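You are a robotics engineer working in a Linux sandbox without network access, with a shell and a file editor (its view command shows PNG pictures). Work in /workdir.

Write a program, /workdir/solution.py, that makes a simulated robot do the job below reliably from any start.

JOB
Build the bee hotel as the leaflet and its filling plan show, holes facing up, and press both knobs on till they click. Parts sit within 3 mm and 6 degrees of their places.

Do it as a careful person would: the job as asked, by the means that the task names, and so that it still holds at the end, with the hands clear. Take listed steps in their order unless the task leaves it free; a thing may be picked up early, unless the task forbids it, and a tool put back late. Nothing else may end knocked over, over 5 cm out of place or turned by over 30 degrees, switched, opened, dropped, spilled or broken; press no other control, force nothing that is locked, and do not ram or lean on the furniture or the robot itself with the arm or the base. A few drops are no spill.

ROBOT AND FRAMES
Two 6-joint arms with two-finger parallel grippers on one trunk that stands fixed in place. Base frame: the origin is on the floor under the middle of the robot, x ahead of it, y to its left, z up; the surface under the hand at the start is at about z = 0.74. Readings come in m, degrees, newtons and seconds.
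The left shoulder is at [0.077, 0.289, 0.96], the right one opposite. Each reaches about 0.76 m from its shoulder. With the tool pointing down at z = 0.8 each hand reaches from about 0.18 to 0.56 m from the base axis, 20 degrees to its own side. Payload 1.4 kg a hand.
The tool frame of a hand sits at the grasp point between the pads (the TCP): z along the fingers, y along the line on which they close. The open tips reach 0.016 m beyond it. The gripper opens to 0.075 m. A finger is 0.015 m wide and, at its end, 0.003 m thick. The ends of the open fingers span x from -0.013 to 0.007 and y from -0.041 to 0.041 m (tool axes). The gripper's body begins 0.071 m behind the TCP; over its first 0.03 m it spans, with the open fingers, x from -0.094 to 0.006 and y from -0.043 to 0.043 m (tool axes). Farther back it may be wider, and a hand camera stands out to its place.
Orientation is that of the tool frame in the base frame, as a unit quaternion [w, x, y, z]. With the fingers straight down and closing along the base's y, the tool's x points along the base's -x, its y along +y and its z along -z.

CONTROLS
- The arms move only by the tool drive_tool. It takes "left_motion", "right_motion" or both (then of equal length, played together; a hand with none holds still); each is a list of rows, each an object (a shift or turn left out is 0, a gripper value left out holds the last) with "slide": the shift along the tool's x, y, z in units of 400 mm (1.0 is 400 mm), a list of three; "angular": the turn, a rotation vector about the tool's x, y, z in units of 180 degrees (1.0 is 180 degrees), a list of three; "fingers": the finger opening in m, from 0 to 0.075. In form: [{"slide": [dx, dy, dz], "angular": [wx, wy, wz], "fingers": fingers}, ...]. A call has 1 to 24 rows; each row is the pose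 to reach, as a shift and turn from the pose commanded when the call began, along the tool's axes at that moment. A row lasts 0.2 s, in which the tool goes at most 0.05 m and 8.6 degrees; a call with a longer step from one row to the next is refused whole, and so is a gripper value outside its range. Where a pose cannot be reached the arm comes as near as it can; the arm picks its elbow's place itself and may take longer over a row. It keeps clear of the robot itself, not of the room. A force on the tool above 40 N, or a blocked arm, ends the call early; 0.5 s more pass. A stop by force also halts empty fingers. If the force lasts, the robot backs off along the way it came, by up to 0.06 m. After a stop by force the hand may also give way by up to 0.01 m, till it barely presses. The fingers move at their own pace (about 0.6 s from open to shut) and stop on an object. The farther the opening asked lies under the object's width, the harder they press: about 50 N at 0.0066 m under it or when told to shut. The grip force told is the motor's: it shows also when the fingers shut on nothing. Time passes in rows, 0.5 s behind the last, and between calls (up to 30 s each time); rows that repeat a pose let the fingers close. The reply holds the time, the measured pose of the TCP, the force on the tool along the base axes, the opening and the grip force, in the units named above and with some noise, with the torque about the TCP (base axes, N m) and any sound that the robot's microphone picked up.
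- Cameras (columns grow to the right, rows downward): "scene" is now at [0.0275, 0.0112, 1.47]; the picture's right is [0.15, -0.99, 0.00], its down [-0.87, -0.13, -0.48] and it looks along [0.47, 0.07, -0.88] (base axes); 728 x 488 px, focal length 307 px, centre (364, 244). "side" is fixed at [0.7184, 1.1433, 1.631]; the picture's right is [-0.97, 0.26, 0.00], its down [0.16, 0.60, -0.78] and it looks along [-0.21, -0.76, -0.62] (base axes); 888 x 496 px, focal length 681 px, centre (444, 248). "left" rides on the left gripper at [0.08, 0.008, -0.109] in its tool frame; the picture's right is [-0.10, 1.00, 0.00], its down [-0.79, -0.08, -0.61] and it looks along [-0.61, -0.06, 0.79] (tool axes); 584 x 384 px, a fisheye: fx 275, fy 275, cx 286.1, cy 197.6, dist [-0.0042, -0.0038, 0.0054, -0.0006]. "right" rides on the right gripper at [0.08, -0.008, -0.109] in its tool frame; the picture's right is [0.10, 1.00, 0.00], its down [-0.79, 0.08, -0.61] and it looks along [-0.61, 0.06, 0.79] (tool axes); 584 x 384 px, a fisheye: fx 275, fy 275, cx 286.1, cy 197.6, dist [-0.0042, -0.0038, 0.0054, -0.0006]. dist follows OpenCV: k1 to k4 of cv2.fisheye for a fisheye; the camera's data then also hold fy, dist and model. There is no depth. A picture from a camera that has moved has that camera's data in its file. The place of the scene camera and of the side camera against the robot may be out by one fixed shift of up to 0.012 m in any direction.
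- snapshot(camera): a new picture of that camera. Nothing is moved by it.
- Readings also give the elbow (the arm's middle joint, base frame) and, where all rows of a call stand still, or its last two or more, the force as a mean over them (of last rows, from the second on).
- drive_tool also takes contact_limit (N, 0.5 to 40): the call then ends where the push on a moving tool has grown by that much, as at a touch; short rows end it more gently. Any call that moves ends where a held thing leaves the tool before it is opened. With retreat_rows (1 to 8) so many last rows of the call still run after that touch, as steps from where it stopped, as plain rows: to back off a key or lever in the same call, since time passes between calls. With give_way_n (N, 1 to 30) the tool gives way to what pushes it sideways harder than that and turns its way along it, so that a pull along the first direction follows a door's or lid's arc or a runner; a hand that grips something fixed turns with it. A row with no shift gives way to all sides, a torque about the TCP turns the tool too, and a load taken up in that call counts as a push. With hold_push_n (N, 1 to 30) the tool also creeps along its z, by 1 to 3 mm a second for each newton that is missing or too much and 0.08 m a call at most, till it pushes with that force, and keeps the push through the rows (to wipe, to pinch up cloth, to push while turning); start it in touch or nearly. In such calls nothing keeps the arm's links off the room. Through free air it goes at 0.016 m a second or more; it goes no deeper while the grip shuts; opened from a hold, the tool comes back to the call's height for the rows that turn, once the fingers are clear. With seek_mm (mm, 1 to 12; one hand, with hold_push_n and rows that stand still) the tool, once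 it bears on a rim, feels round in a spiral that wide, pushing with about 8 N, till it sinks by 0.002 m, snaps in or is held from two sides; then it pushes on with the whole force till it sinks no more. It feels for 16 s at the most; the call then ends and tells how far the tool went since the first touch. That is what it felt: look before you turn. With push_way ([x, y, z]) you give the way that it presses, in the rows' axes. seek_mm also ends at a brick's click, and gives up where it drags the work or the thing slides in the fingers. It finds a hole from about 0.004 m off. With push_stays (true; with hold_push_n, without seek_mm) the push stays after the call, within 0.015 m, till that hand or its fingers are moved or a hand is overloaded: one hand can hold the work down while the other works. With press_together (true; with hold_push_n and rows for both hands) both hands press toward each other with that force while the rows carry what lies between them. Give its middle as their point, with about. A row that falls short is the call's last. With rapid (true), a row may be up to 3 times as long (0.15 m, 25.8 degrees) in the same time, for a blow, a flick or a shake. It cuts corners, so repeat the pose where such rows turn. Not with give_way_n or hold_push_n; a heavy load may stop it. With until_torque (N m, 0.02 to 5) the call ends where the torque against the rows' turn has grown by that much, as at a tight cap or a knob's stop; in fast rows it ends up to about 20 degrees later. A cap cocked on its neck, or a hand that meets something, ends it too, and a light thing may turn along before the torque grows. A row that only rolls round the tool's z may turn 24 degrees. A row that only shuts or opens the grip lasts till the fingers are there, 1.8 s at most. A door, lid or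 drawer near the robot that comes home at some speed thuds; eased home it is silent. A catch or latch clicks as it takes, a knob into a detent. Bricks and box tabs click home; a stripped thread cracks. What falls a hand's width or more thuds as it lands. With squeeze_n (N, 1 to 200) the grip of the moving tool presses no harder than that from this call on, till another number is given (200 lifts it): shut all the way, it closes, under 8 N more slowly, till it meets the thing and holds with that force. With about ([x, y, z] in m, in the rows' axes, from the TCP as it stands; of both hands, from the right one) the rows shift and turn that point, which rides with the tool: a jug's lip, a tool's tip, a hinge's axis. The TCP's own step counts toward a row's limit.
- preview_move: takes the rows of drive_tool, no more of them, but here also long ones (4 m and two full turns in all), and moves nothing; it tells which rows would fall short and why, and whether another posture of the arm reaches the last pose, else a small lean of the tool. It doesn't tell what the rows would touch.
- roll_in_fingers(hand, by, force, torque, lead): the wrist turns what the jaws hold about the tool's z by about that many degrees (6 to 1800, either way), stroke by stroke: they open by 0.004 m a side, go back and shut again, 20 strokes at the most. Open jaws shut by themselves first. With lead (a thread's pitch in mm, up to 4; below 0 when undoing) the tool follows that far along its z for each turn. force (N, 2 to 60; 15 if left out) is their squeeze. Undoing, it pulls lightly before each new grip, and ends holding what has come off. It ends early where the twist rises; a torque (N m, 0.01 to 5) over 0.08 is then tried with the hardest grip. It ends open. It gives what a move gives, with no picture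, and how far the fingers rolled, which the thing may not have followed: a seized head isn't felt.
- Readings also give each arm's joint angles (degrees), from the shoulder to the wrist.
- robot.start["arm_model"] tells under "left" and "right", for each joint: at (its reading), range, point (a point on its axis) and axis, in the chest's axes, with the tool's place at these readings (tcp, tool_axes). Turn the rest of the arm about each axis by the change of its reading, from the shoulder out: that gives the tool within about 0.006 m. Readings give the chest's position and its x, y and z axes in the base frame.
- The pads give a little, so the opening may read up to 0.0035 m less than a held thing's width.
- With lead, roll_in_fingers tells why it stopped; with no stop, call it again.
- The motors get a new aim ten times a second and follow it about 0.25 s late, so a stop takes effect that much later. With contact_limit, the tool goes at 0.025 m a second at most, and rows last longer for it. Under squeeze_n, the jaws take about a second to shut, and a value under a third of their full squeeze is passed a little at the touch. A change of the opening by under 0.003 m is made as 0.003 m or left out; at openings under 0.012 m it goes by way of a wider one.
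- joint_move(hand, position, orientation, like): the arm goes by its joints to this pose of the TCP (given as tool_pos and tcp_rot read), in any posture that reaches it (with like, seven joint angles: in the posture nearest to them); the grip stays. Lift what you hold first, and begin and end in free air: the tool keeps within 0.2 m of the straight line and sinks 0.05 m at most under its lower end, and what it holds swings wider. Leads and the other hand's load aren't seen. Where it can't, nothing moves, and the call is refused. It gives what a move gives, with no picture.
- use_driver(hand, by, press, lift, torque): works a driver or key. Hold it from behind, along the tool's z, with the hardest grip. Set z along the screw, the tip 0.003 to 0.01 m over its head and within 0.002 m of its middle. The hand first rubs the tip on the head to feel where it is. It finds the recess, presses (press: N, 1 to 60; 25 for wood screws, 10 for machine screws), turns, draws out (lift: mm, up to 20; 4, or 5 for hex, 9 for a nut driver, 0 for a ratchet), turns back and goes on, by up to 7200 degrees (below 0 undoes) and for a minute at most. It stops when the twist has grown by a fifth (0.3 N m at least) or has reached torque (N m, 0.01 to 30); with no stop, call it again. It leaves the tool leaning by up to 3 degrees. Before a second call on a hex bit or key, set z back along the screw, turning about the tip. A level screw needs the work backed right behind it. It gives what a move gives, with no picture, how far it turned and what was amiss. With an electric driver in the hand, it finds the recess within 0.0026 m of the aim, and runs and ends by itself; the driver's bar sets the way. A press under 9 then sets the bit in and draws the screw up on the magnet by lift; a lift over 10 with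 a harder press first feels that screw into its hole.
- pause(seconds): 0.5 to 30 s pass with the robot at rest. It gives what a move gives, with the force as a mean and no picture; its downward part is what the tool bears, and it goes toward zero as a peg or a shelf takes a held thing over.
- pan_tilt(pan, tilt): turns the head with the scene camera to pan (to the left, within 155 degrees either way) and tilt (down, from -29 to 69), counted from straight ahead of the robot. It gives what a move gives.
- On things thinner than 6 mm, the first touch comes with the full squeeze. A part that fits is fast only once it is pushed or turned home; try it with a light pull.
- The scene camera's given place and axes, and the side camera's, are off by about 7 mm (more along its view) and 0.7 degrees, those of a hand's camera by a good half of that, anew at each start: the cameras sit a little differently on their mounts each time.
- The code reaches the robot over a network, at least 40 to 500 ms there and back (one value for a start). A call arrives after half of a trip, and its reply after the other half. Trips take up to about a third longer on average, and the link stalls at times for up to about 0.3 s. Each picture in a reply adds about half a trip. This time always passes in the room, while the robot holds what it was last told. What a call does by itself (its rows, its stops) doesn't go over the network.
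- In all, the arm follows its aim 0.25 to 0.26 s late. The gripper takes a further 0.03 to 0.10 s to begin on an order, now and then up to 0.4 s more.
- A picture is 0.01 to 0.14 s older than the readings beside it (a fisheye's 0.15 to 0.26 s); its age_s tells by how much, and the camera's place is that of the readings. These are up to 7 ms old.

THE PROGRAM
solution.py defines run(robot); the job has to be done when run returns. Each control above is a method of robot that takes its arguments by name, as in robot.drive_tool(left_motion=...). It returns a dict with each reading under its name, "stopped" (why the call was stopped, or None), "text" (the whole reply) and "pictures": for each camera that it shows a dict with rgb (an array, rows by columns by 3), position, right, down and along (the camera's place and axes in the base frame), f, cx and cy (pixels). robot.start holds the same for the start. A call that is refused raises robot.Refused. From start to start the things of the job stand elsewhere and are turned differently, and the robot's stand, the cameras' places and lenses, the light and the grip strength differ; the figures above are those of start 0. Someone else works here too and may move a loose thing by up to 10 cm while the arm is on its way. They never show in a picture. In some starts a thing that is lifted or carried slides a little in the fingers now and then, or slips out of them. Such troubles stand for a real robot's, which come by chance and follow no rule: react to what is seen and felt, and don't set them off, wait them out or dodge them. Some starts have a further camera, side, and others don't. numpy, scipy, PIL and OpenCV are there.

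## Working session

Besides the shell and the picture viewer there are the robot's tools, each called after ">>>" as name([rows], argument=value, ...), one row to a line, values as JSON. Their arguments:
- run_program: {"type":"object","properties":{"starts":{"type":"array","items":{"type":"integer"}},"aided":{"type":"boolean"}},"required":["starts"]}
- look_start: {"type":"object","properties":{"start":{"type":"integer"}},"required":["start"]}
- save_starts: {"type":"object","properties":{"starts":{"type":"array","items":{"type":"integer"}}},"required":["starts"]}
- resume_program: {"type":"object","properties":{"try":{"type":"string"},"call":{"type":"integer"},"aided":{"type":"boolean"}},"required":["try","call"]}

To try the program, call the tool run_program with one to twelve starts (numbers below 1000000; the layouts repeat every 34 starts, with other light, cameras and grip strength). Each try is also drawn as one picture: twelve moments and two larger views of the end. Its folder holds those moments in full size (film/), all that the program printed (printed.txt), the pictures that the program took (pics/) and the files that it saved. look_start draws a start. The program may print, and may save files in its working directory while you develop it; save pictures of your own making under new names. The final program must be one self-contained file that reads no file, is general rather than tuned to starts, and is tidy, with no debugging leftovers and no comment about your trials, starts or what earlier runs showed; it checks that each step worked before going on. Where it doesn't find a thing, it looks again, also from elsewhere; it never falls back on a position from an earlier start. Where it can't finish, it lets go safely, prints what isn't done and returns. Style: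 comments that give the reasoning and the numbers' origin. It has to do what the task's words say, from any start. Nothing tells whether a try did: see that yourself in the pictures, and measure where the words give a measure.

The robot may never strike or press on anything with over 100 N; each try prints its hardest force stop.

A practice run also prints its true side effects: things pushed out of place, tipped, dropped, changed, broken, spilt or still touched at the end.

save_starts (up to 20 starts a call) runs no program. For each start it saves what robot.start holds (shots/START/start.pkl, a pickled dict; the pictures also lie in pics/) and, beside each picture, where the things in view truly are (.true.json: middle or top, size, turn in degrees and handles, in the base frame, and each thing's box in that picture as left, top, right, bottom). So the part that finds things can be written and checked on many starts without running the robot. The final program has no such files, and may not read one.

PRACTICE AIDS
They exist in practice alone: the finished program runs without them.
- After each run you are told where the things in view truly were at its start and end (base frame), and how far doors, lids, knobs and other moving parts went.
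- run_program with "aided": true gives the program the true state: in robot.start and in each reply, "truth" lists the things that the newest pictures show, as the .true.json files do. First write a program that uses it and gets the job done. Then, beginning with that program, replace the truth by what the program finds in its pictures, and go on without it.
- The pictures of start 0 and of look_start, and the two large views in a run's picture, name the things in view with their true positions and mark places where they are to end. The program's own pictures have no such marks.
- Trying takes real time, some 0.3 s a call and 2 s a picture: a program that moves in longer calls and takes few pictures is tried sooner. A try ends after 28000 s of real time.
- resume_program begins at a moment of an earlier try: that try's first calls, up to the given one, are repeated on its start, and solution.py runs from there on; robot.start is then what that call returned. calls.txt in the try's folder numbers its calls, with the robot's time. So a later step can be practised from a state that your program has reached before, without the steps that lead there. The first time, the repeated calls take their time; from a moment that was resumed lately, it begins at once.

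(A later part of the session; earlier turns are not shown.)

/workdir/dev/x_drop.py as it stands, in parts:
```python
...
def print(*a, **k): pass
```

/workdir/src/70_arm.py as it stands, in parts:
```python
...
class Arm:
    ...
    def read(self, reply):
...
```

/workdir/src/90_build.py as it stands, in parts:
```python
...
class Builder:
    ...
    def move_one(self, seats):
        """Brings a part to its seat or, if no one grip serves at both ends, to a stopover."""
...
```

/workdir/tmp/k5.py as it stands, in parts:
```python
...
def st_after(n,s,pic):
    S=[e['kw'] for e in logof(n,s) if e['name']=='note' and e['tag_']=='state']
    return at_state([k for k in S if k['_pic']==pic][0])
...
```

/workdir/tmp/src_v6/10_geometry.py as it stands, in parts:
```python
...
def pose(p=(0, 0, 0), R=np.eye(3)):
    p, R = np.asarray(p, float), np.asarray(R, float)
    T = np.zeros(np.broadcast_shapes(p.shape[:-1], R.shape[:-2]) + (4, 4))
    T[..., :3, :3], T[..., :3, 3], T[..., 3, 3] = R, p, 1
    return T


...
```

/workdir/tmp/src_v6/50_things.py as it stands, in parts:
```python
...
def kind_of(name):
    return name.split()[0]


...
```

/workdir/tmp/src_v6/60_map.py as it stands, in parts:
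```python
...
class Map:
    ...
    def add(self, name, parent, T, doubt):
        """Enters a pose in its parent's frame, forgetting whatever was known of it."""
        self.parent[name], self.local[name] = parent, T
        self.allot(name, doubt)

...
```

```bash
cd /workdir && cat src/86_insert.py src/90_build.py
```

```text
# ---------------------------------------------------------------------------------------------
# Putting a part in.  The gaps, 0.7 to 1.2 mm a side, are no wider than the arm's errors, so a
# part goes in leaning: its lowest corner dips well inside the opening, is swept into the
# opening's corner, and the part is stood up as it sinks.  The arm's springs take up the rest.
# ---------------------------------------------------------------------------------------------

# For each kind: the leading corner, and keys of the way in.  A key is the corner's shift from its
# place (x, y, and z from where it meets the rim; mm), the lean toward x and y, and the yaw.
# The sweeps overshoot by 4 to 6 mm, which presses with about 1 N; the house slides at 3 N.
STRAIGHT_IN = (0, 0), [(0, 0, 5, 0, 0, 0), (0, 0, -5, 0, 0, 0)]
CORNER_FIRST = [(-3.7, -3.7, 5, 7, 7, 0), (-3.7, -3.7, -5, 7, 7, 0), (4, 4, -8, 7, 7, 0), (3, 3, -13, 4, 4, 0),
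                (1, 1, -20, 0, 0, 0)]
ENTRIES = {
    # One end finds its groove; the other is lowered over the middle of its own, and swung home.
    "long": ((86, 6), [(-3.8, -3.3, 5, 4.5, 22, 0), (-3.8, -3.3, -3.5, 4.5, 22, 0), (2, -1.5, -4.5, 4.5, 22, 0),
                       (3, 7, -7, 4.5, 22, 0.8), (7, 7, -8, 4.5, 22, 1.6), (7, 6, -8, -0.3, 22, 1.6),
                       (7, 7, -9, -0.6, 22, -0.7), (4, 5, -13, 0, 10, -0.2), (0, 0, -20, 0, 0, 0)]),
    # One end slides down the wall, which leads the notches over the long dividers one by one.
    "short": ((80, 0), [(-3, 0, 5, 5, 0, 0), (-3, 0, -3, 5, 0, 0), (5, 0, -5, 5, 0, 0), (4, 0, -18, 5, 0, 0),
                        (1, 0, -22, 0, 0, 0)]),
    "block": ((22, 22), CORNER_FIRST), "clay": ((22, 22), CORNER_FIRST),
    "log": ((15.6, 15.6), CORNER_FIRST), "reeds": ((15.2, 15.2), CORNER_FIRST),
    "guard": STRAIGHT_IN, "knob": STRAIGHT_IN,              # the pegs' rounded tops lead them
}
PRESSES = (4, 8, 12, 15, 19, 24, 30)                        # newtons; push fits take up to 30


class Seat:
    """A place for a part: a level frame on a holder (None is the table), how far over that the part
    first meets anything, and how it is to lie there."""

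    def __init__(self, kind, T, entry=0.0, holder="house", lie=np.eye(4)):
        self.kind, self.pose, self.entry, self.holder, self.lie, self.filled = kind, T, entry, holder, lie, False

    def margins(self, hand, name, grips, width):
        place = hand.world.pose(self.holder) @ self.pose @ self.lie
        return hand.rate(name, place, grips, width, LEAVE_GAP, self.entry + 8 * MM)


class Insertion:
    """Brings the part in a hand's fingers into a seat and lets it go there."""

    def __init__(self, hand, seat):
        self.hand, self.seat, self.part = hand, seat, hand.part
        self.eyes, self.world = hand.eyes, hand.world
        self.corner, self.keys = ENTRIES[seat.kind] if seat.holder else STRAIGHT_IN
        self.spin, self.sides, self.key = np.eye(4), (1, 1), np.zeros(6)

    def place(self):
        return self.world.pose(self.seat.holder) @ self.seat.pose

    def grip(self):
        return inv(self.world.local[self.part])

    def tools(self, keys):
        """Tool poses for keys, mirrored so that the corner on the chosen sides leads."""
        sx, sy = self.sides
        keys = np.asarray(keys, float) * [sx, sy, 1, sx, sy, sx * sy]
        corner = np.r_[np.multiply(self.corner, self.sides), 0] * MM
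        x, y, yaw = np.moveaxis(keys[..., 3:] * DEG, -1, 0)
        part = pose(corner + keys[..., :3] * MM + UP * self.seat.entry, turn(2, yaw) @ turn(1, x) @ turn(0, -y))
        return self.place() @ part @ pose(-corner) @ self.spin @ self.grip()

    def room(self, sides):
        self.sides, bodies = sides, self.eyes.bodies([self.part])
        tools = self.tools(self.keys)
        return min(self.hand.joint_room(tools).min(), self.hand.free_room(tools, self.hand.width, bodies).min())

    def height(self):
        """Of the part over the rim, in millimetres."""
        note("at", part=self.part, off=off(inv(self.place()) @ self.world.pose(self.part) @ inv(self.spin)), force=self.hand.reply[self.hand.hand + "_wrist_force"])  #dbg
        return ((self.world.pose(self.part) @ inv(self.spin))[2, 3] - self.place()[2, 3] - self.seat.entry) / MM

    def look(self):
        """Measures the part in the fingers and the house in one picture.  False if the house has moved."""
        view = self.eyes.picture(self.hand.hand)
        self.hand.measure_held(view)
        if self.seat.holder and self.hand.has_slid():
            raise Setback(f"{self.part} has slid in the fingers")
        if not self.seat.holder or self.eyes.measure(view, "house", on_table("house", 8, 4)):
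            return True
        self.eyes.find(view, Colours(view, self.world.pose(view.camera)), "house", ["house"])
        return False

    def lead_through(self, keys, top):
        keys = np.vstack([self.key, keys])
        steps = np.vstack([np.linspace(a, b, 6)[1:] for a, b in zip(keys, keys[1:])])
        self.hand.follow(self.hand.angles_for(self.tools(steps)), top, touching=True)
        self.key = keys[-1]

    def hover(self, attempt):
        """Goes to the first key.  Each attempt leads with another corner, as far as there is room."""
        turns = symmetries(self.part)
        margins = self.seat.margins(self.hand, self.part, turns @ self.grip(), self.hand.gripped_width)
        if margins.max() < -2 and self.seat.holder:
            raise Setback(f"this grip on {self.part} does not suit its place")
        self.spin = self.seat.lie @ turns[margins.argmax()]
        seated = self.place() @ self.spin @ self.grip()
        self.hand.travel(self.hand.angles_for(way_up(seated, self.place()[2, 3])[-1]))
        if not self.look():
            return False
        rooms = {sides: self.room(sides) for sides in itertools.product((1, -1), repeat=2)}
        fitting = [sides for sides in sorted(rooms, key=rooms.get, reverse=True)
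                   if rooms[sides] >= min(3, max(rooms.values()))]
        self.sides, self.key = fitting[attempt % len(fitting)], np.array(self.keys[0])
        note("hover", sides=self.sides, room=rooms[self.sides])  #dbg
        self.hand.glide(shifted(self.tools(self.key), 10 * MM * UP), STEADY)
        if not self.look():
            return False
        # What the arm lacks after this slow descent it would also lack in the next.
        self.hand.glide(self.tools(self.key), SLOW)
        self.hand.trim = self.hand.goal - self.hand.angles
        note("trim", trim=self.hand.trim / DEG * 10)  #dbg
        return True

    def jiggle(self, height, radius):
        """Two circles with a little twist, leaning on whatever is in the way with under 2 N."""
        note("wiggle")  #dbg
        angle = np.linspace(0, 4 * np.pi, 17)
        size = radius * np.minimum(1, np.minimum(angle, angle[::-1]))
        self.lead_through(np.c_[size * np.cos(angle), size * np.sin(angle), np.full(17, height - 4.5),
                                np.zeros((17, 2)), 0.2 * size * np.sin(1.5 * angle)], SLOW)

    def enter(self):
        """True once the part is down; a knob need only be over its peg, since it is pressed later."""
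        floor = -self.seat.entry / MM
        down = -2.5 if self.seat.kind == "knob" else floor + 2.5
        self.height()  #dbg
        self.lead_through(self.keys[1:], CREEP)
        radii = [4.5, 7]
        while (height := self.height()) > down and self.seat.holder:
            if height < self.key[2] + 3:                    # it has followed so far
                self.lead_through([[0, 0, max(height - 20, floor - 4), 0, 0, 0]], SLOW)
            elif height < min(floor + 7, -12):              # nothing is there to stop it but the floor
                break
            elif radii:
                self.jiggle(height, radii.pop(0))
            else:
                return False
        return True

    def press_home(self):
        """Presses harder and harder till the click is heard."""
        self.hand.sounds = ""
        try:
            self.lead_through([[0, 0, -self.seat.entry / MM, 0, 0, 0]], CREEP)
            for push in PRESSES:
                if "snap" not in self.hand.sounds:
                    self.hand.press(push)
                    self.height()  #dbg
            self.hand.press(0)
        except Setback:                                     # a hard push may end as "blocked"
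            if not self.hand.check_grip():
                raise
        return "snap" in self.hand.sounds

    def release(self):
        """Lets go, and checks from above that the part sits within the task's 3 mm and 6 degrees."""
        seat, seated = self.seat, self.seat.pose @ self.spin
        self.hand.let_go(seat.holder, seated, spread(1, 1) if seat.holder else on_table(self.part, 2, 2, seated))
        view = self.eyes.picture(self.hand.hand)
        if seat.holder:
            self.eyes.measure(view, "house", on_table("house", 8, 4))
        if self.eyes.measure(view, self.part, spread((2, 2, 10), 3)):
            self.eyes.before = None
        error = motion_of(inv(seated) @ self.world.local[self.part])
        note("placed", part=self.part, off=off(motion(error)))  #dbg
        return np.linalg.norm(error[:3]) < 3.5 * MM and np.linalg.norm(error[3:]) < 6 * DEG

    def carry_out(self):
        for attempt in range(4):
            entered = self.hover(attempt) and self.enter()
            self.world.loosen("house", spread((1, 1, 0), (0, 0, 0.5)))
            if entered:
                break
            note("retry")  #dbg
            self.hand.rise()
        else:
            raise Setback(f"{self.part} does not go in")
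        clicked = self.seat.kind != "knob" or not self.seat.holder or self.press_home()
        self.seat.filled = self.release() and clicked
        if self.seat.holder and not self.seat.filled:
            self.world.hang(self.part, None)                # it counts as loose, and is taken up again
            raise Setback(f"{self.part} is not seated")


# ---------------------------------------------------------------------------------------------
# The job.
# ---------------------------------------------------------------------------------------------

# The filling plan: its first row lies under the roof, its first column at the house's +y side.
FILLING_PLAN = [["log", "reeds", "block"], ["reeds", "log", "reeds"], ["block", "clay", "block"]]
ACROSS = turn(2, 90 * DEG)
ENOUGH_MERIT = 3                                # of a grip: twice the error of a slow move
MOST_TURNS = 12                                 # for one part; a fall takes three or four


def leaflet_steps():
    def cells(*kinds):
        return [Seat(kind, pose([(1 - row) * CELL_PITCH, (1 - column) * CELL_PITCH, FLOOR]), RIM - FLOOR)
                for row, line_of_kinds in enumerate(FILLING_PLAN)
                for column, kind in enumerate(line_of_kinds) if kind in kinds]
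    return {
        "long dividers": [Seat("long", pose([s * CELL_PITCH / 2, 0, FLOOR], ACROSS), RIM - FLOOR) for s in (1, -1)],
        "short dividers": [Seat("short", pose([0, s * CELL_PITCH / 2, FLOOR]), RIM - FLOOR) for s in (1, -1)],
        "clay and drilled blocks": cells("clay", "block"), "logs": cells("log"), "reed bundles": cells("reeds"),
        "bird guard": [Seat("guard", pose([0, 0, POST_TOP], ACROSS), PEG_TOP - POST_TOP)],
        "knobs": [Seat("knob", pose([0, s * PEG_OUT, KNOB_SEAT]), PEG_TOP - KNOB_SEAT) for s in (1, -1)],
    }


class Builder:
    """Merits are arrays by hand and by pitch."""

    def __init__(self, robot):
        self.robot, self.world = robot, Map()
        self.eyes = Eyes(robot, self.world)
        self.hands = [Hand(robot, hand, self.eyes) for hand in SIDE]
        self.uncalibrated = list(self.hands)
        self.steps, self.rack_drawn = leaflet_steps(), False
        self.tried = collections.defaultdict(int)           # how often each grip was chosen for each part

    # -- Looking

    def look_for_lost(self, name, scene):
        """Looks from close by and from several sides, till two views or more agree on how it lies."""
        clues, last = [self.eyes.clues(name, scene)], self.world.pose(name)[:3, 3]
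        poses, _ = fallen_poses(name, clues, self.eyes.bodies(), last, False, self.eyes.random)
        point, support = put(poses[0], middle_of(name)), 0.0
        hand = self.hands[int(point[1] < 0)]
        for swing in np.array([25, -25, 55, -55]) * self.eyes.random.uniform(0.7, 1.2) * self.eyes.random.choice([DEG, -DEG]):
            hand.face(point, swing)
            close = self.eyes.survey(hand.hand)
            if name in self.eyes.known:
                break
            clues.append(self.eyes.clues(name, close))
            support = self.eyes.find_fallen(name, clues, last)
            point = put(self.world.pose(name), middle_of(name)) if support > 0.2 else last
            if len(clues) > 2 and support > (0.5, 0.4, 0.2)[len(clues) - 3]:
                self.eyes.known.append(name)
                self.eyes.check_ends(close.view, name)
                break
        hand.park()

    def look_for(self, names):
        """Looks from the head, and for what has fallen or is hidden from there, from the hands."""
        scene = self.eyes.survey("scene")
        for name in sorted(self.eyes.once_lost - set(self.eyes.known)):     # wanted now or not, it may be in the way
            self.look_for_lost(name, scene)
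        for hand in self.hands:
            for y in (0.55, 0.25, -0.05):
                if not set(names) <= set(self.eyes.known):
                    hand.face(np.array([0.42, y * SIDE[hand.hand], TABLE]))
                    self.eyes.survey(hand.hand)
            hand.park()
        if "house" not in self.eyes.known:
            raise Setback("the house is not in sight")

    # -- Choosing

    def merits(self, grips, margins):
        """The worth of each pitch at its best yaw.  More than 14 mm or degrees of margin is no better."""
        return np.array([np.minimum(margins(hand), 14).max(-1) + grips.liking for hand in self.hands])

    def take_merits(self, part, grips, place=None):
        """Where the part is now, a grip that was tried before counts for less."""
        if place is None:
            return self.take_merits(part, grips, self.world.pose(part)) - 2 * self.tried[part, grips]
        return self.merits(grips, lambda hand: hand.taking(part, place, grips.aims, grips).max(0))

    def leave_merits(self, part, grips, seat):
        merits = self.merits(grips, lambda hand: seat.margins(hand, part, grips.poses, grips.width))
        if seat.kind == "knob" and seat.holder:     # pitched farther, 17 N bend the wrist till it counts as blocked
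            merits -= np.maximum(PITCHES / DEG - 28, 0)
        return merits

    def choose(self, seats):
        """Shares the loose parts out among the seats; gives the best pair and its merits at both ends."""
        kinds = [seat.kind for seat in seats]
        parts = [name for name in self.eyes.known if kind_of(name) in kinds and self.world.parent[name] != "house"]
        if not parts:
            raise Setback("no part for this step is in sight")
        # One that is stuck in the house comes out first, and then one that has fallen.
        parts = ([part for part in parts if np.linalg.norm(self.world.between("house", part)[0][:2, 3]) < 0.12]
                 or [part for part in parts if part in self.eyes.once_lost] or parts)
        takes = {part: self.take_merits(part, upright_grips(kind_of(part))) for part in parts}
        leaves = {seat: self.leave_merits(seat.kind, upright_grips(seat.kind), seat) for seat in seats}
        worth = {(part, seat): joint_merit(takes[part], leaves[seat]).max()
                 for part in parts for seat in seats if kind_of(part) == seat.kind}
        sharings = [[pair for pair in zip(parts, order) if pair in worth] for order in itertools.permutations(seats)]
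        pairs = max(sharings, key=lambda pairs: sum(100 + max(worth[pair], -10) for pair in pairs))
        part, seat = max(pairs, key=worth.get)
        return part, seat, takes[part], leaves[seat]

    def free_spots(self, part, hand, lie):
        """Seats on the table, best first: with room round them, well in reach, and near the house."""
        kind, base, house = kind_of(part), arm_base(hand.hand), self.world.pose("house")[:3, 3]
        yaws = np.arange(4 // min(SYMMETRY[kind], 4) if is_upright(lie) else 4) * 90 * DEG
        spots = facing_away(patch(np.arange(-105, 176, 35), np.arange(-560, 561, 35), [0]) + [*house[:2], TABLE], base)
        spots = (spots[:, None] @ pose(R=turn(2, yaws))).reshape(-1, 4, 4)
        footprints = put(spots, np.vstack([put(lie, part_points(kind)), [0, 0, 0]]) * [1, 1, 0])
        room = np.min([clearance(self.eyes.bodies([part, "robot"]), footprints + UP * z * MM) for z in (3, 31)], 0)
        room = np.minimum(room, footprints[..., 0].min(1) - house[0] + 0.165)       # the table ends 0.22 m before the house
        detour = (abs(np.linalg.norm((spots[:, :3, 3] - base)[:, :2], axis=1) - 0.42)
                  + 0.3 * np.linalg.norm(spots[:, :3, 3] - house, axis=1))
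        best = np.argsort(detour + 20 * (30 * MM - room))[:30 * len(yaws)]
        return [Seat(kind, T, holder=None, lie=lie) for T in spots[best]]

    def stopover(self, part, lie, first, second, shun=()):
        """A spot that suits two grips, each given with its merits at the other end: the one that brings
        the part, and the one that takes it on.  Gives their joint merit, the spot and its merits."""
        (grips, takes), (next_grips, next_leaves) = first, second
        best, hopes = (-np.inf, None, None), np.minimum([takes.max(), next_leaves.max()], 10)
        for spot in self.free_spots(part, self.hands[takes.max(1).argmax()], lie):
            leaves = self.leave_merits(part, grips, spot)
            there = min(np.minimum(takes, leaves).max(), 10)
            if joint_merit(there, hopes[1]) > best[0] and all(np.linalg.norm(spot.pose[:3, 3] - at) > 0.2 for at in shun):
                onward = min(np.minimum(self.take_merits(part, next_grips, spot.pose @ lie), next_leaves).max(), 10)
                best = max(best, (joint_merit(there, onward), spot, leaves), key=lambda entry: entry[0])
            if best[0] > joint_merit(*hopes) - 0.2:
                break
        return best

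    # -- Doing

    def draw_rack(self):
        """A board may stand too near the robot's deck for the fingers.  The rack is then drawn out by
        another board, once and by 30 mm at most: things may end 50 mm from where they stood."""
        merits = {board: self.take_merits(board, upright_grips(kind_of(board))) for board in self.eyes.held_by("rack")}
        board = max(merits, key=lambda board: merits[board].max())
        side, pitch = np.unravel_index(merits[board].argmax(), merits[board].shape)
        hand, slot, rack = self.hands[side], self.world.local[board], self.world.pose("rack")
        pulls = np.arange(30, 0, -4)[:, None] * MM * rack[:3, 1] * np.sign(rack[0, 1])
        bulk = put(pose(pulls) @ rack, patch(np.linspace(-86, 86, 13), np.linspace(-85, 85, 13), [10]))
        pull = pulls[np.argmax(np.minimum(clearance(self.eyes.bodies(["robot", "rack", *merits]), bulk), 3 * MM))]
        note("draw", part=board, pull=pull / MM)  #dbg
        hand.grasp(board, upright_grips(kind_of(board)), pitch)
        self.rack_drawn = True
        wanted = hand.angles_for(shifted(hand.tool, pull))
        for _ in range(3):                                  # the arm yields by 20 mm before the rack's 4 N do
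            hand.follow([hand.goal + wanted - hand.angles], SLOW, touching=True)
        drawn = self.world.pose(board)[:3, 3] - put(self.world.pose("rack"), slot[:3, 3])
        self.world.add("rack", None, shifted(self.world.pose("rack"), drawn * [1, 1, 0]), on_table("rack", 4, 2))
        hand.glide(hand.tool, SLOW)                         # takes the strain off before the fingers open
        hand.let_go("rack", slot, SLOT_PLAY)

    def carry(self, part, grips, seat, takes, leaves):
        merits = joint_merit(takes, leaves)
        side, pitch = np.unravel_index(merits.argmax(), merits.shape)
        note("choose", part=part, hand=side, pitch=(PITCHES if len(grips.poses) == 9 else np.tile(TURNING_PITCHES, 4))[pitch] / DEG, i=pitch, n=len(grips.poses) + (grips is not upright_grips(kind_of(part)) and len(grips.poses) == 9), take=takes[side, pitch], leave=leaves[side, pitch], to=seat.holder or seat.pose[:2, 3] / MM, lie=seat.lie[2, 2])  #dbg
        if min(takes[side, pitch], leaves[side, pitch]) < -15:
            raise Setback(f"there is no room to take {part} and set it down")
        self.tried[part, grips] += merits == merits.max()
        self.hands[side].grasp(part, grips, pitch)
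        self.hands[side].rise()
        Insertion(self.hands[side], seat).carry_out()

    def make_room(self, part):
        """Sets aside a part that keeps the hands from a fallen one.  False if there is none."""
        at, known = self.world.pose(part)[:3, 3], self.eyes.known
        near = {name: np.linalg.norm(self.world.pose(name)[:3, 3] - at) for name in known
                if name != part and kind_of(name) in GRIPPING and self.world.parent[name] != "house"}
        for other in sorted(near, key=near.get)[:3]:
            self.eyes.known = [name for name in known if name != other]
            freed = max(self.take_merits(part, grips).max() for grips in rescue_grips(kind_of(part)))
            self.eyes.known, grips = known, upright_grips(kind_of(other))
            takes = self.take_merits(other, grips)
            if min(freed, takes.max()) > ENOUGH_MERIT:
                _, spot, leaves = self.stopover(other, np.eye(4), (grips, takes), (grips, takes), [at])
                self.carry(other, grips, spot, takes, leaves)
                return True
        return False

    def turn_over(self, part, seat_merits):
        """Stands a fallen part up on a free spot or, if no grip allows that, lays it there more handily."""
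        kind, (upright, lying, _) = kind_of(part), lies_of(part)
        options = [(grips, self.take_merits(part, grips)) for grips in rescue_grips(kind)]
        most = max(takes.max() for _, takes in options)
        if most < 1 and self.make_room(part):
            return
        options = [(grips, takes) for grips, takes in options if takes.max() >= min(most, 1)]
        plans = [(*self.stopover(part, upright, option, (upright_grips(kind), seat_merits)), *option) for option in options]
        if max(plan[0] for plan in plans) < min(most, 4) and kind in TURNING:
            turning = turning_grips(kind)       # those stand it up that point down it by 60 degrees or less
            onward = turning, np.where(turning.poses[:, 0, 2, 2] < -0.5, 10, -20)
            for option in options:
                worth, *rest = self.stopover(part, lying, option, onward)
                plans.append((worth - 2, *rest, *option))
        _, spot, leaves, grips, takes = max(plans, key=lambda plan: plan[0])
        self.carry(part, grips, spot, takes, leaves)

    def move_one(self, seats):
        """Brings a part to its seat or, if no one grip serves at both ends, to a stopover."""
        part, seat, takes, leaves = self.choose(seats)
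        grips, direct = upright_grips(seat.kind), np.minimum(takes, leaves).max()
        if takes.max() < ENOUGH_MERIT and self.world.parent[part] == "rack" and not self.rack_drawn:
            return self.draw_rack()
        if direct < ENOUGH_MERIT and part in self.eyes.once_lost:
            if takes.max() < ENOUGH_MERIT or not is_upright(self.world.pose(part)):
                return self.turn_over(part, leaves)
        if direct < min(ENOUGH_MERIT, takes.max() - 2, leaves.max() - 2):
            worth, spot, there = self.stopover(part, np.eye(4), (grips, takes), (grips, leaves))
            if worth > joint_merit(takes, leaves).max() + 0.5:
                seat, leaves = spot, there
        self.carry(part, grips, seat, takes, leaves)

    def clear_hands(self):
        """Lifts the hands, sets what a setback has left in one of them on a free spot, and parks."""
        for hand in self.hands:
            hand.check_grip()
            if hand.bottom() < SAFE_HEIGHT - 10 * MM:
                hand.rise()
            if hand.part:
                grips = symmetries(hand.part) @ inv(self.world.local[hand.part])
                spots = [spot for lie in lies_of(hand.part)[:2] for spot in self.free_spots(hand.part, hand, lie)]
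                Insertion(hand, max(spots, key=lambda spot: min(
                    spot.margins(hand, hand.part, grips, hand.gripped_width).max(), 8))).carry_out()
            hand.park()
            hand.synchronise()                              # a stop of either arm resets the aims of both

    def advance(self, seats):
        """One more turn of looking and doing."""
        self.clear_hands()
        if self.uncalibrated:
            self.robot.pan_tilt(pan=0, tilt=60)             # this takes in the whole table
            self.look_for(KIT)
            while self.uncalibrated:
                self.uncalibrated[0].calibrate()
                self.uncalibrated.pop(0).park()
        self.look_for([name for name in KIT if kind_of(name) in (seat.kind for seat in seats)])
        self.move_one(seats)

    def build(self):
        for title, seats in self.steps.items():
            for _ in range(MOST_TURNS * len(seats)):
                try:
                    self.advance([seat for seat in seats if not seat.filled])
                except Setback as setback:
                    print(f"{title}: {setback}")
                    note("SETBACK", text=str(setback))  #dbg
                if all(seat.filled for seat in seats):
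                    break
            else:
                if DBG.get("go on"): continue  #dbg
                return
            if DBG.get("until") == title: return  #dbg


def run(robot):
    builder = Builder(robot)
    builder.build()
    for _ in range(3):
        try:
            builder.clear_hands()
            break
        except Setback as setback:
            print(setback)
    undone = [title for title, seats in builder.steps.items() if not all(seat.filled for seat in seats)]
    print("Not done: " + ", ".join(undone) if undone else "The bee hotel is built and both knobs have clicked.")
```

```bash
cd /workdir && cat tmp/k4.py; echo ------; cat tmp/k5.py; echo -----; cat dev/lib.py; echo ----; cat dev/stat.py; cat dev/show.py
```

```text
exec(open('/workdir/tmp/ev.py').read().split("if __name__=='__main__':\n    import mult")[0])
def st_at(n,s,pic): return at_state([e['kw'] for e in logof(n,s) if e['name']=='note' and e['tag_']=='state' and e['kw']['_pic']==pic][0])
class Done(Exception): pass
def carry(self,part,grips,seat,takes,leaves):
    m=joint_merit(takes,leaves);i=np.unravel_index(m.argmax(),m.shape)
    print('   ',part,'n',len(grips.poses),i[0],i[1],f'{takes[i]:.0f} {leaves[i]:.0f}',seat.holder or (seat.pose[:2,3].round(2),round(seat.lie[2,2])),end=' ')
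    hand=self.hands[i[0]];mg=hand.taking(part,self.world.pose(part),grips.aims[i[1]],grips);g=grips.poses[i[1],np.unravel_index(mg.argmax(),mg.shape)[1]]
    if seat.holder: raise Done
    turns=symmetries(part);self.world.add(part,None,seat.pose@seat.lie@turns[seat.margins(hand,part,turns@g,grips.width).argmax()],spread(1,1))
Builder.carry=carry
if __name__=='__main__':
  for n,s,pic,part,step in ((22,10,39,'short 1','short dividers'),(22,5,25,'short 1','short dividers'),(22,1,67,'block 3','clay and drilled blocks'),(22,9,65,'block 2','clay and drilled blocks'),(22,2,39,'block 1','clay and drilled blocks'),(22,4,51,'clay','clay and drilled blocks'),(22,10,9,'long 2','long dividers')):
    b=st_at(n,s,pic);b.eyes.once_lost.add(part);print(s,part,b.world.pose(part)[:3,3].round(2))
    for _ in range(5):
        t=time.time()
        try: b.move_one([x for x in b.steps[step] if x.kind==kind_of(part)][-1:])
        except Done: print();break
        print(f'{time.time()-t:.0f}s')
------
exec(open('/workdir/tmp/k4.py').read().split("if __name__=='__main__':\n  for")[0])
def st_after(n,s,pic):
    S=[e['kw'] for e in logof(n,s) if e['name']=='note' and e['tag_']=='state']
    return at_state([k for k in S if k['_pic']==pic][0])
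def why(b,part,gi=None):
    T=b.world.pose(part);kind=kind_of(part);bodies=b.eyes.bodies([part])
    print(part,'mid',(put(T,middle_of(part))/MM).round(),'z',T[:3,2].round(2),'x',T[:3,0].round(2),'low',round((lowest(part,T)-TABLE)/MM,1))
    for k,g in enumerate(rescue_grips(kind)):
      for hand in b.hands:
        tools=T@g.aims
        jr=hand.joint_room(np.array([tools,shifted(tools,UP*25*MM),backed_off(tools,25*MM)])).min(0)
        if jr.max()<-1.5: continue
        for i,j in zip(*np.where(jr>-1.5)):
            if SYMMETRY[kind]>4 and jr[i,j]<jr[i].max(): continue
            t=tools[i,j];tips=clearance([*bodies,(SHAPES[kind],T)],put(t,fingertips(g.width+2*NARROW_GAP)))/MM
            who=min(b.eyes.known,key=lambda n:clearance([(SHAPES[kind_of(n)],b.world.pose(n))],put(t,fingertips(g.width+2*NARROW_GAP))))
            em=forward(hand.hand,nearest_angles(hand.hand,way_out(t)));lo=forward(hand.hand,nearest_angles(hand.hand,way_up(t,lowest(part,T))))
            r1=hand.free_room(em,g.width+2*NARROW_GAP,bodies).min();r2=hand.free_room(lo,g.width,bodies).min()
            w2=min((n for n in b.eyes.known if n!=part),key=lambda n:hand_clearance([(SHAPES[kind_of(n)],b.world.pose(n))],np.vstack([em,lo]),g.width+9*MM).min())
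            P=lo@inv(g.aims[i,j]);ris=P[:,2,3]>T[2,3]+35*MM;r3=(clearance(bodies,put(P,part_points(kind)))/MM+4)[ris].min()
            yield (min(jr[i,j],5*tips,r1,r2,r3),f'g{k} {hand.hand[0]} i{i} joint {jr[i,j]:.0f} tips {tips:.1f}({who}) empty {r1:.0f} loaded {r2:.0f}({w2}) part {r3:.0f}')
if __name__=='__main__':
  for s,pic,part in ((3,21,'long 2'),(4,16,'long 2'),(8,33,'long 1'),(6,133,'reeds 3'),(1,97,'block 3')):
    b=st_after(23,s,pic);R=sorted(why(b,part),reverse=True)
    for m,t in R[:4]: print('   ',round(m),t)
-----
# dev helpers on top of the src modules
import glob,pickle,json,time,sys,os
for _f in sorted(glob.glob('/workdir/src/*.py')): exec(compile(open(_f).read(),_f,'exec'))
exec(open('/workdir/dev/zoom.py').read())
sys.path.insert(0,'/workdir/dev'); from mont import mont
from scipy.spatial import cKDTree
np.set_printoptions(precision=4,suppress=True,linewidth=170)
def rundir(n,s=None): return glob.glob(f'/workdir/runs/{n:03d}_start{"*" if s is None else s}')[0]
def logof(n,s=None): return pickle.load(open(rundir(n,s)+'/log.pkl','rb'))
def truth(s):
    th={}
    for f in glob.glob(f'/workdir/shots/{s}/pics/*.true.json'):
        for t in json.load(open(f))['things']: th[(t['name'],tuple(t['centre']))]=t
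    return list(th.values())
def shot(s): return pickle.load(open(f'/workdir/shots/{s}/start.pkl','rb'))
def snaps(n,s=None):
    """(call, camera, picture, last readings, truth) for each snapshot of a run"""
    L=logof(n,s);d=rundir(n,s);out=[]
    if 'tag' in L[0]:
        for i,e in enumerate(L):
            if 'left_width' in e: rd=e
            if i and e['pics']:
                for c,p in e['pics'].items(): out.append((i,c,p,rd,e.get('truth')))
        return out
    F=sorted((f for f in glob.glob(d+'/pics/*.png') if not os.path.basename(f).startswith('000')),key=lambda f:int(os.path.basename(f).split('_')[0]))
    for i,e in enumerate(L):
        if 'rep' not in e: continue
        if 'left_width' in e['rep']: rd=e['rep']
        if e['name']=='snapshot':
            for c,p in e['rep']['pictures'].items():
                f=F.pop(0) if F else None
                if f and c in f: out.append((i,c,dict(p,rgb=cv2.imread(f)[...,::-1].copy()),rd,e['rep'].get('truth')))
    return out
def toolof(rd,h):
    w,x,y,z=rd[h+'_tcp_rot'];return pose(rd[h+'_tool_pos'],Rotation.from_quat([x,y,z,w]).as_matrix())
def tpose(t): return pose([t['centre'][0],t['centre'][1],t['foot_top_z'][0]],turn(2,t.get('yaw',0)*DEG))
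def over(view,fits,s=1.5,crop=None,flip=True):
    P=[(f.pixels[f.on_edge],(0,255,0)) for f in fits if hasattr(f,'pixels')]+[(f.pixels[~f.on_edge],(0,0,255)) for f in fits if hasattr(f,'pixels')]
    H,W=view.usable.shape;b=(0,0,W,H)
    if crop:
        px=np.vstack([p for p,_ in P]);c=(px.min(0)+px.max(0))/2;r=np.ptp(px,axis=0).max()/2+8;s=crop/2/r
        b=(max(0,int(c[0]-r)),max(0,int(c[1]-r)),min(W,int(c[0]+r)),min(H,int(c[1]+r)))
    return zoom(np.clip(view.image,0,255).astype(np.uint8),*b,s,P,0,flip and view.fisheye is not None)
def bundle(build,P,views,free,plan=(3,3,2,2,1.5,1,1,1),prior=2.):
    """views: [[(view,arg,screens)],T,T0,C]; build(P,arg)->Shape; parameters in mm"""
    P=dict(P);P0=dict(P);n=len(free)
    for sig in plan:
        H=np.eye(n)/prior**2;b=np.array([P0[k]-P[k] for k in free])/prior**2;st=[];qs=[];cache={}
        for grp,T,T0,C in views:
            W0=np.linalg.inv(C);A=W0.copy();B=np.zeros((6,n));a=W0@motion_of(inv(T)@T0)
            for view,arg,scr in grp:
                if arg not in cache: cache[arg]=[build(P,arg)]+[build({**P,k:P[k]+0.01},arg) for k in free]
                M=cache[arg];X,D=view.showing(M[0],T,scr)
                if len(X)<8: continue
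                uv,nn,J=view.linearised(T,X,D);J=(nn[:,None]@J)[:,0];r,g=view.nearest_edges(uv,nn,sig);w=g**2/(g**2+36)/(1+(r/(0.8*sig))**2)**2
                qs.append(np.mean((abs(r)<1)&(g>4)));K=[]
                for m in M[1:]:
                    Y=m.outline(inv(T)[:3,3])[0];d,i=cKDTree(Y).query(X);K.append(((Y[i]-X)*J[:,:3]).sum(1)/0.01*(d<1e-4))
                K=np.array(K).T;A+=J.T@(J*w[:,None]);B+=J.T@(K*w[:,None]);a+=J.T@(w*r);H+=K.T@(K*w[:,None]);b+=K.T@(w*r)
            Ai=np.linalg.inv(A);H-=B.T@Ai@B;b-=B.T@Ai@a;st.append((Ai,a,B))
        d=np.linalg.solve(H,b)
        for k,x in zip(free,d):P[k]+=x
        for v,s in zip(views,st): v[1]=v[1]@motion(s[0]@(s[1]-s[2]@d))
    sd=np.sqrt(np.diag(np.linalg.inv(H)))
    print('q %.3f'%np.mean(qs),' '.join(f'{k}={P[k]:.2f}({s:.2f})' for k,s in zip(free,sd)))
    return P
def kindof(n): return [k for a,k in (('log','log'),('drill','block'),('clay','clay'),('reed','reeds'),('guard','guard'),('long','long'),('short','short'),('knob','knob')) if a in n][0]
----
# stat.py RUN : per start, per part: wiggles (w), stuck attempts, setbacks
import sys,pickle,glob,numpy as np
for d in sorted(glob.glob(f'/workdir/runs/{int(sys.argv[1]):03d}_start*'),key=lambda d:int(d.split('start')[1])):
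    try: L=pickle.load(open(d+'/log.pkl','rb'))
    except Exception: print(d,'no log');continue
    out=[]
    for e in L:
        if e['name']!='note': continue
        k=e['kw'];t=e['tag_']
        if t=='choose': out.append(' '+k['part'][:2]+k['part'][-1])
        elif t=='wiggle': out.append('w')
        elif t=='retry': out.append('R')
        elif t=='SETBACK': out.append('['+k['text'][:38]+']')
        elif t=='EXC': out.append(' EXC '+k['text'].strip().splitlines()[-1][:80])
    T=[e['rep']['time'] for e in L if 'rep' in e and 'time' in e['rep']]
    print(d.split('start')[1],f'{T[-1]:.0f}s',''.join(out))
# show.py RUN START [from] [to] [tags]: the notes of a try
import sys,pickle,glob,numpy as np
np.set_printoptions(precision=1,suppress=True,linewidth=200)
def fmt(v):
    if isinstance(v,float): return f'{v:.1f}'
    if isinstance(v,(np.ndarray,list)) and np.ndim(v)==1: return '['+' '.join(f'{x:.1f}' for x in v)+']'
    return str(v)
def lines(n,s,skip=()):
    L=pickle.load(open(glob.glob(f'/workdir/runs/{n:03d}_start{s}')[0]+'/log.pkl','rb'));call=0;out=[];pic=None
    for e in L[1:]:
        if e['name']!='note':
            call+=1
            if 'refused' in e: out.append(f"{call} REFUSED {e['refused'][:200]}")
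            elif e['rep'].get('heard'): out.append(f"{call} HEARD {e['rep']['heard']}")
            continue
        k=e['kw']
        if e['tag_'] in skip or e['tag_'] in ('state','EXC'): continue
        if e['tag_']=='fit':
            t=f"{k['name'].replace(' ','')}:{k['match']:.2f}"+('*' if k['lw'] else '')
            if pic==k['pic'] and out: out[-1]+=' '+t
            else: out.append(f"{call} p{k['pic']}{k['_cam'][0]} {t}")
            pic=k['pic']
        else: pic=None;out.append(f"{call} {e['tag_']} "+' '.join(fmt(v) if a in('part','off','text') else f'{a}={fmt(v)}' for a,v in k.items() if a[0]!='_'))
    return out
if __name__=='__main__':
    a=sys.argv;lo=int(a[3]) if len(a)>3 else 0;hi=int(a[4]) if len(a)>4 else 10**6
    for l in lines(int(a[1]),a[2],a[5].split(',') if len(a)>5 else ()):
        if lo<=int(l.split()[0])<=hi: print(l)
```

```bash
cd /workdir && export OMP_NUM_THREADS=1 && cat tmp/ev.py && cat > tmp/k10.py <<'E'
exec(open('/workdir/tmp/k5.py').read().split("if __name__=='__main__':\n  for s,pic,part in ((3")[0])
for n,s,pic,part,step in ((23,3,21,'long 2','long dividers'),(23,4,16,'long 2','long dividers'),(23,1,97,'block 3','clay and drilled blocks'),(23,8,33,'long 1','long dividers'),(23,6,133,'reeds 3','reed bundles')):
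    b=st_after(n,s,pic);b.eyes.once_lost.add(part);print(s,part,b.world.pose(part)[:3,3].round(2))
    for _ in range(4):
        t=time.time()
        try: b.move_one([x for x in b.steps[step] if x.kind==kind_of(part)][-1:])
        except Done: print();break
        except Setback as e: print('SETBACK',e);break
        print(f'{time.time()-t:.0f}s')
E
timeout 560 python3 tmp/k10.py
```

```text
exec(open('/workdir/tmp/t.py').read().split("if __name__=='__main__':\n    print([x")[0])
cv2.setNumThreads(1)
R0=Replay(22,0)
def at_state(st):
    b=Builder(R0);b.world.__dict__.update({k:(dict(v) if isinstance(v,dict) else v) for k,v in st['_w'].items()});b.world.cov=b.world.cov.astype(float);b.eyes.known=list(st['_known'])
    for h in b.hands: h.width=st['_width'][h.hand]
    return b
def clues_of(b,name,pic,cam,before=None):
    v=View(pic,cam+' camera');c=Colours(v,b.world.pose(v.camera),before and View(before))
    if name in b.eyes.known: b.eyes.known.remove(name)
    for sh,T in b.eyes.bodies(['robot']): c.claim(sh,T)
    if cam!='scene': c.claim(gripper_shape(0.075)[0],b.world.pose(cam))
    return Clues(c,name,b.eyes.screens(v,()))
def one(c):
    name=c['name'];t=time.time();h,p,st=c['close'][0];b=at_state(st);true=np.array(c['true']['centre']);rng=np.random.default_rng(1)
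    sc=clues_of(at_state(c['state']),name,c['scene'],'scene',c['before']);cl=clues_of(b,name,p,h)
    P,_=fallen_poses(name,[sc],b.eyes.bodies(),c['at'],False,rng);e0=np.linalg.norm(put(P[0],middle_of(name))-true)/MM
    inview=cl.view.usable[cl.view.index(cl.view.project(put(cl.back,true)))];rows=[]
    for flat in (True,False):
        for T,score in zip(*fallen_poses(name,[sc,cl],b.eyes.bodies(),c['at'],flat,rng)):
            doubt=on_table(name,4,6,T) if flat else spread(4,5)
            ex,cd=b.world.expect_at(cl.view.camera,T);fit=Fit(cl.view,SHAPES[kind_of(name)],ex,doubt+cd,cl.screens);U=inv(cl.back)@fit.pose
            f2=Fit(sc.view,SHAPES[kind_of(name)],sc.back@U,spread(2.5,1.5),sc.screens)
            rows.append((flat,score,fit.match,cl.support(fit),f2.match,sc.support(f2),np.linalg.norm(put(U,middle_of(name))-true)/MM,np.arccos(np.clip(U[2,2],-1,1))/DEG,U,fit.pose))
    return dict(id=c['id'],name=name,true=c['true'],e0=e0,inview=inview,rows=rows,time=time.time()-t)
if __name__=='__main__':
    import multiprocessing as mp
    C=[c for c in pickle.load(open('/workdir/tmp/cases.pkl','rb')) if len(sys.argv)<2 or kind_of(c['name']) in sys.argv[1]]
    with mp.Pool(2) as p: R=p.map(one,C,1)
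    pickle.dump(R,open('/workdir/tmp/ev.pkl','wb'));print(np.mean([r['time'] for r in R]))
3 long 2 [ 0.3  -0.48  0.77]
    long 2 n 18 1 3 2 10 (array([ 0.33, -0.71]), 0) 3s
    long 2 n 18 1 7 6 6 (array([ 0.33, -0.64]), 1) 1s
    long 2 n 9 1 2 14 14 house 
4 long 2 [ 0.34 -0.21  0.76]
    long 2 n 18 1 4 12 12 (array([ 0.5 , -0.49]), 0) 1s
    long 2 n 18 1 7 13 14 (array([ 0.36, -0.56]), 1) 0s
    long 2 n 9 1 2 14 14 house 
1 block 3 [ 0.48 -0.29  0.76]
    block 3 n 18 1 2 14 14 (array([ 0.45, -0.47]), 0) 1s
    block 3 n 9 1 8 13 13 (array([ 0.49, -0.29]), 1) 0s
    block 3 n 9 1 3 14 14 house 
8 long 1 [ 0.26 -0.32  0.77]
    long 1 n 18 1 10 -25 7 (array([ 0.44, -0.46]), 1) 1s
    long 1 n 9 1 3 14 4 house 
6 reeds 3 [0.16 0.08 0.76]
    reeds 3 n 9 0 7 -23 13 (array([0.5, 0.2]), 1) 4s
    reeds 3 n 9 0 4 14 6 house 
```

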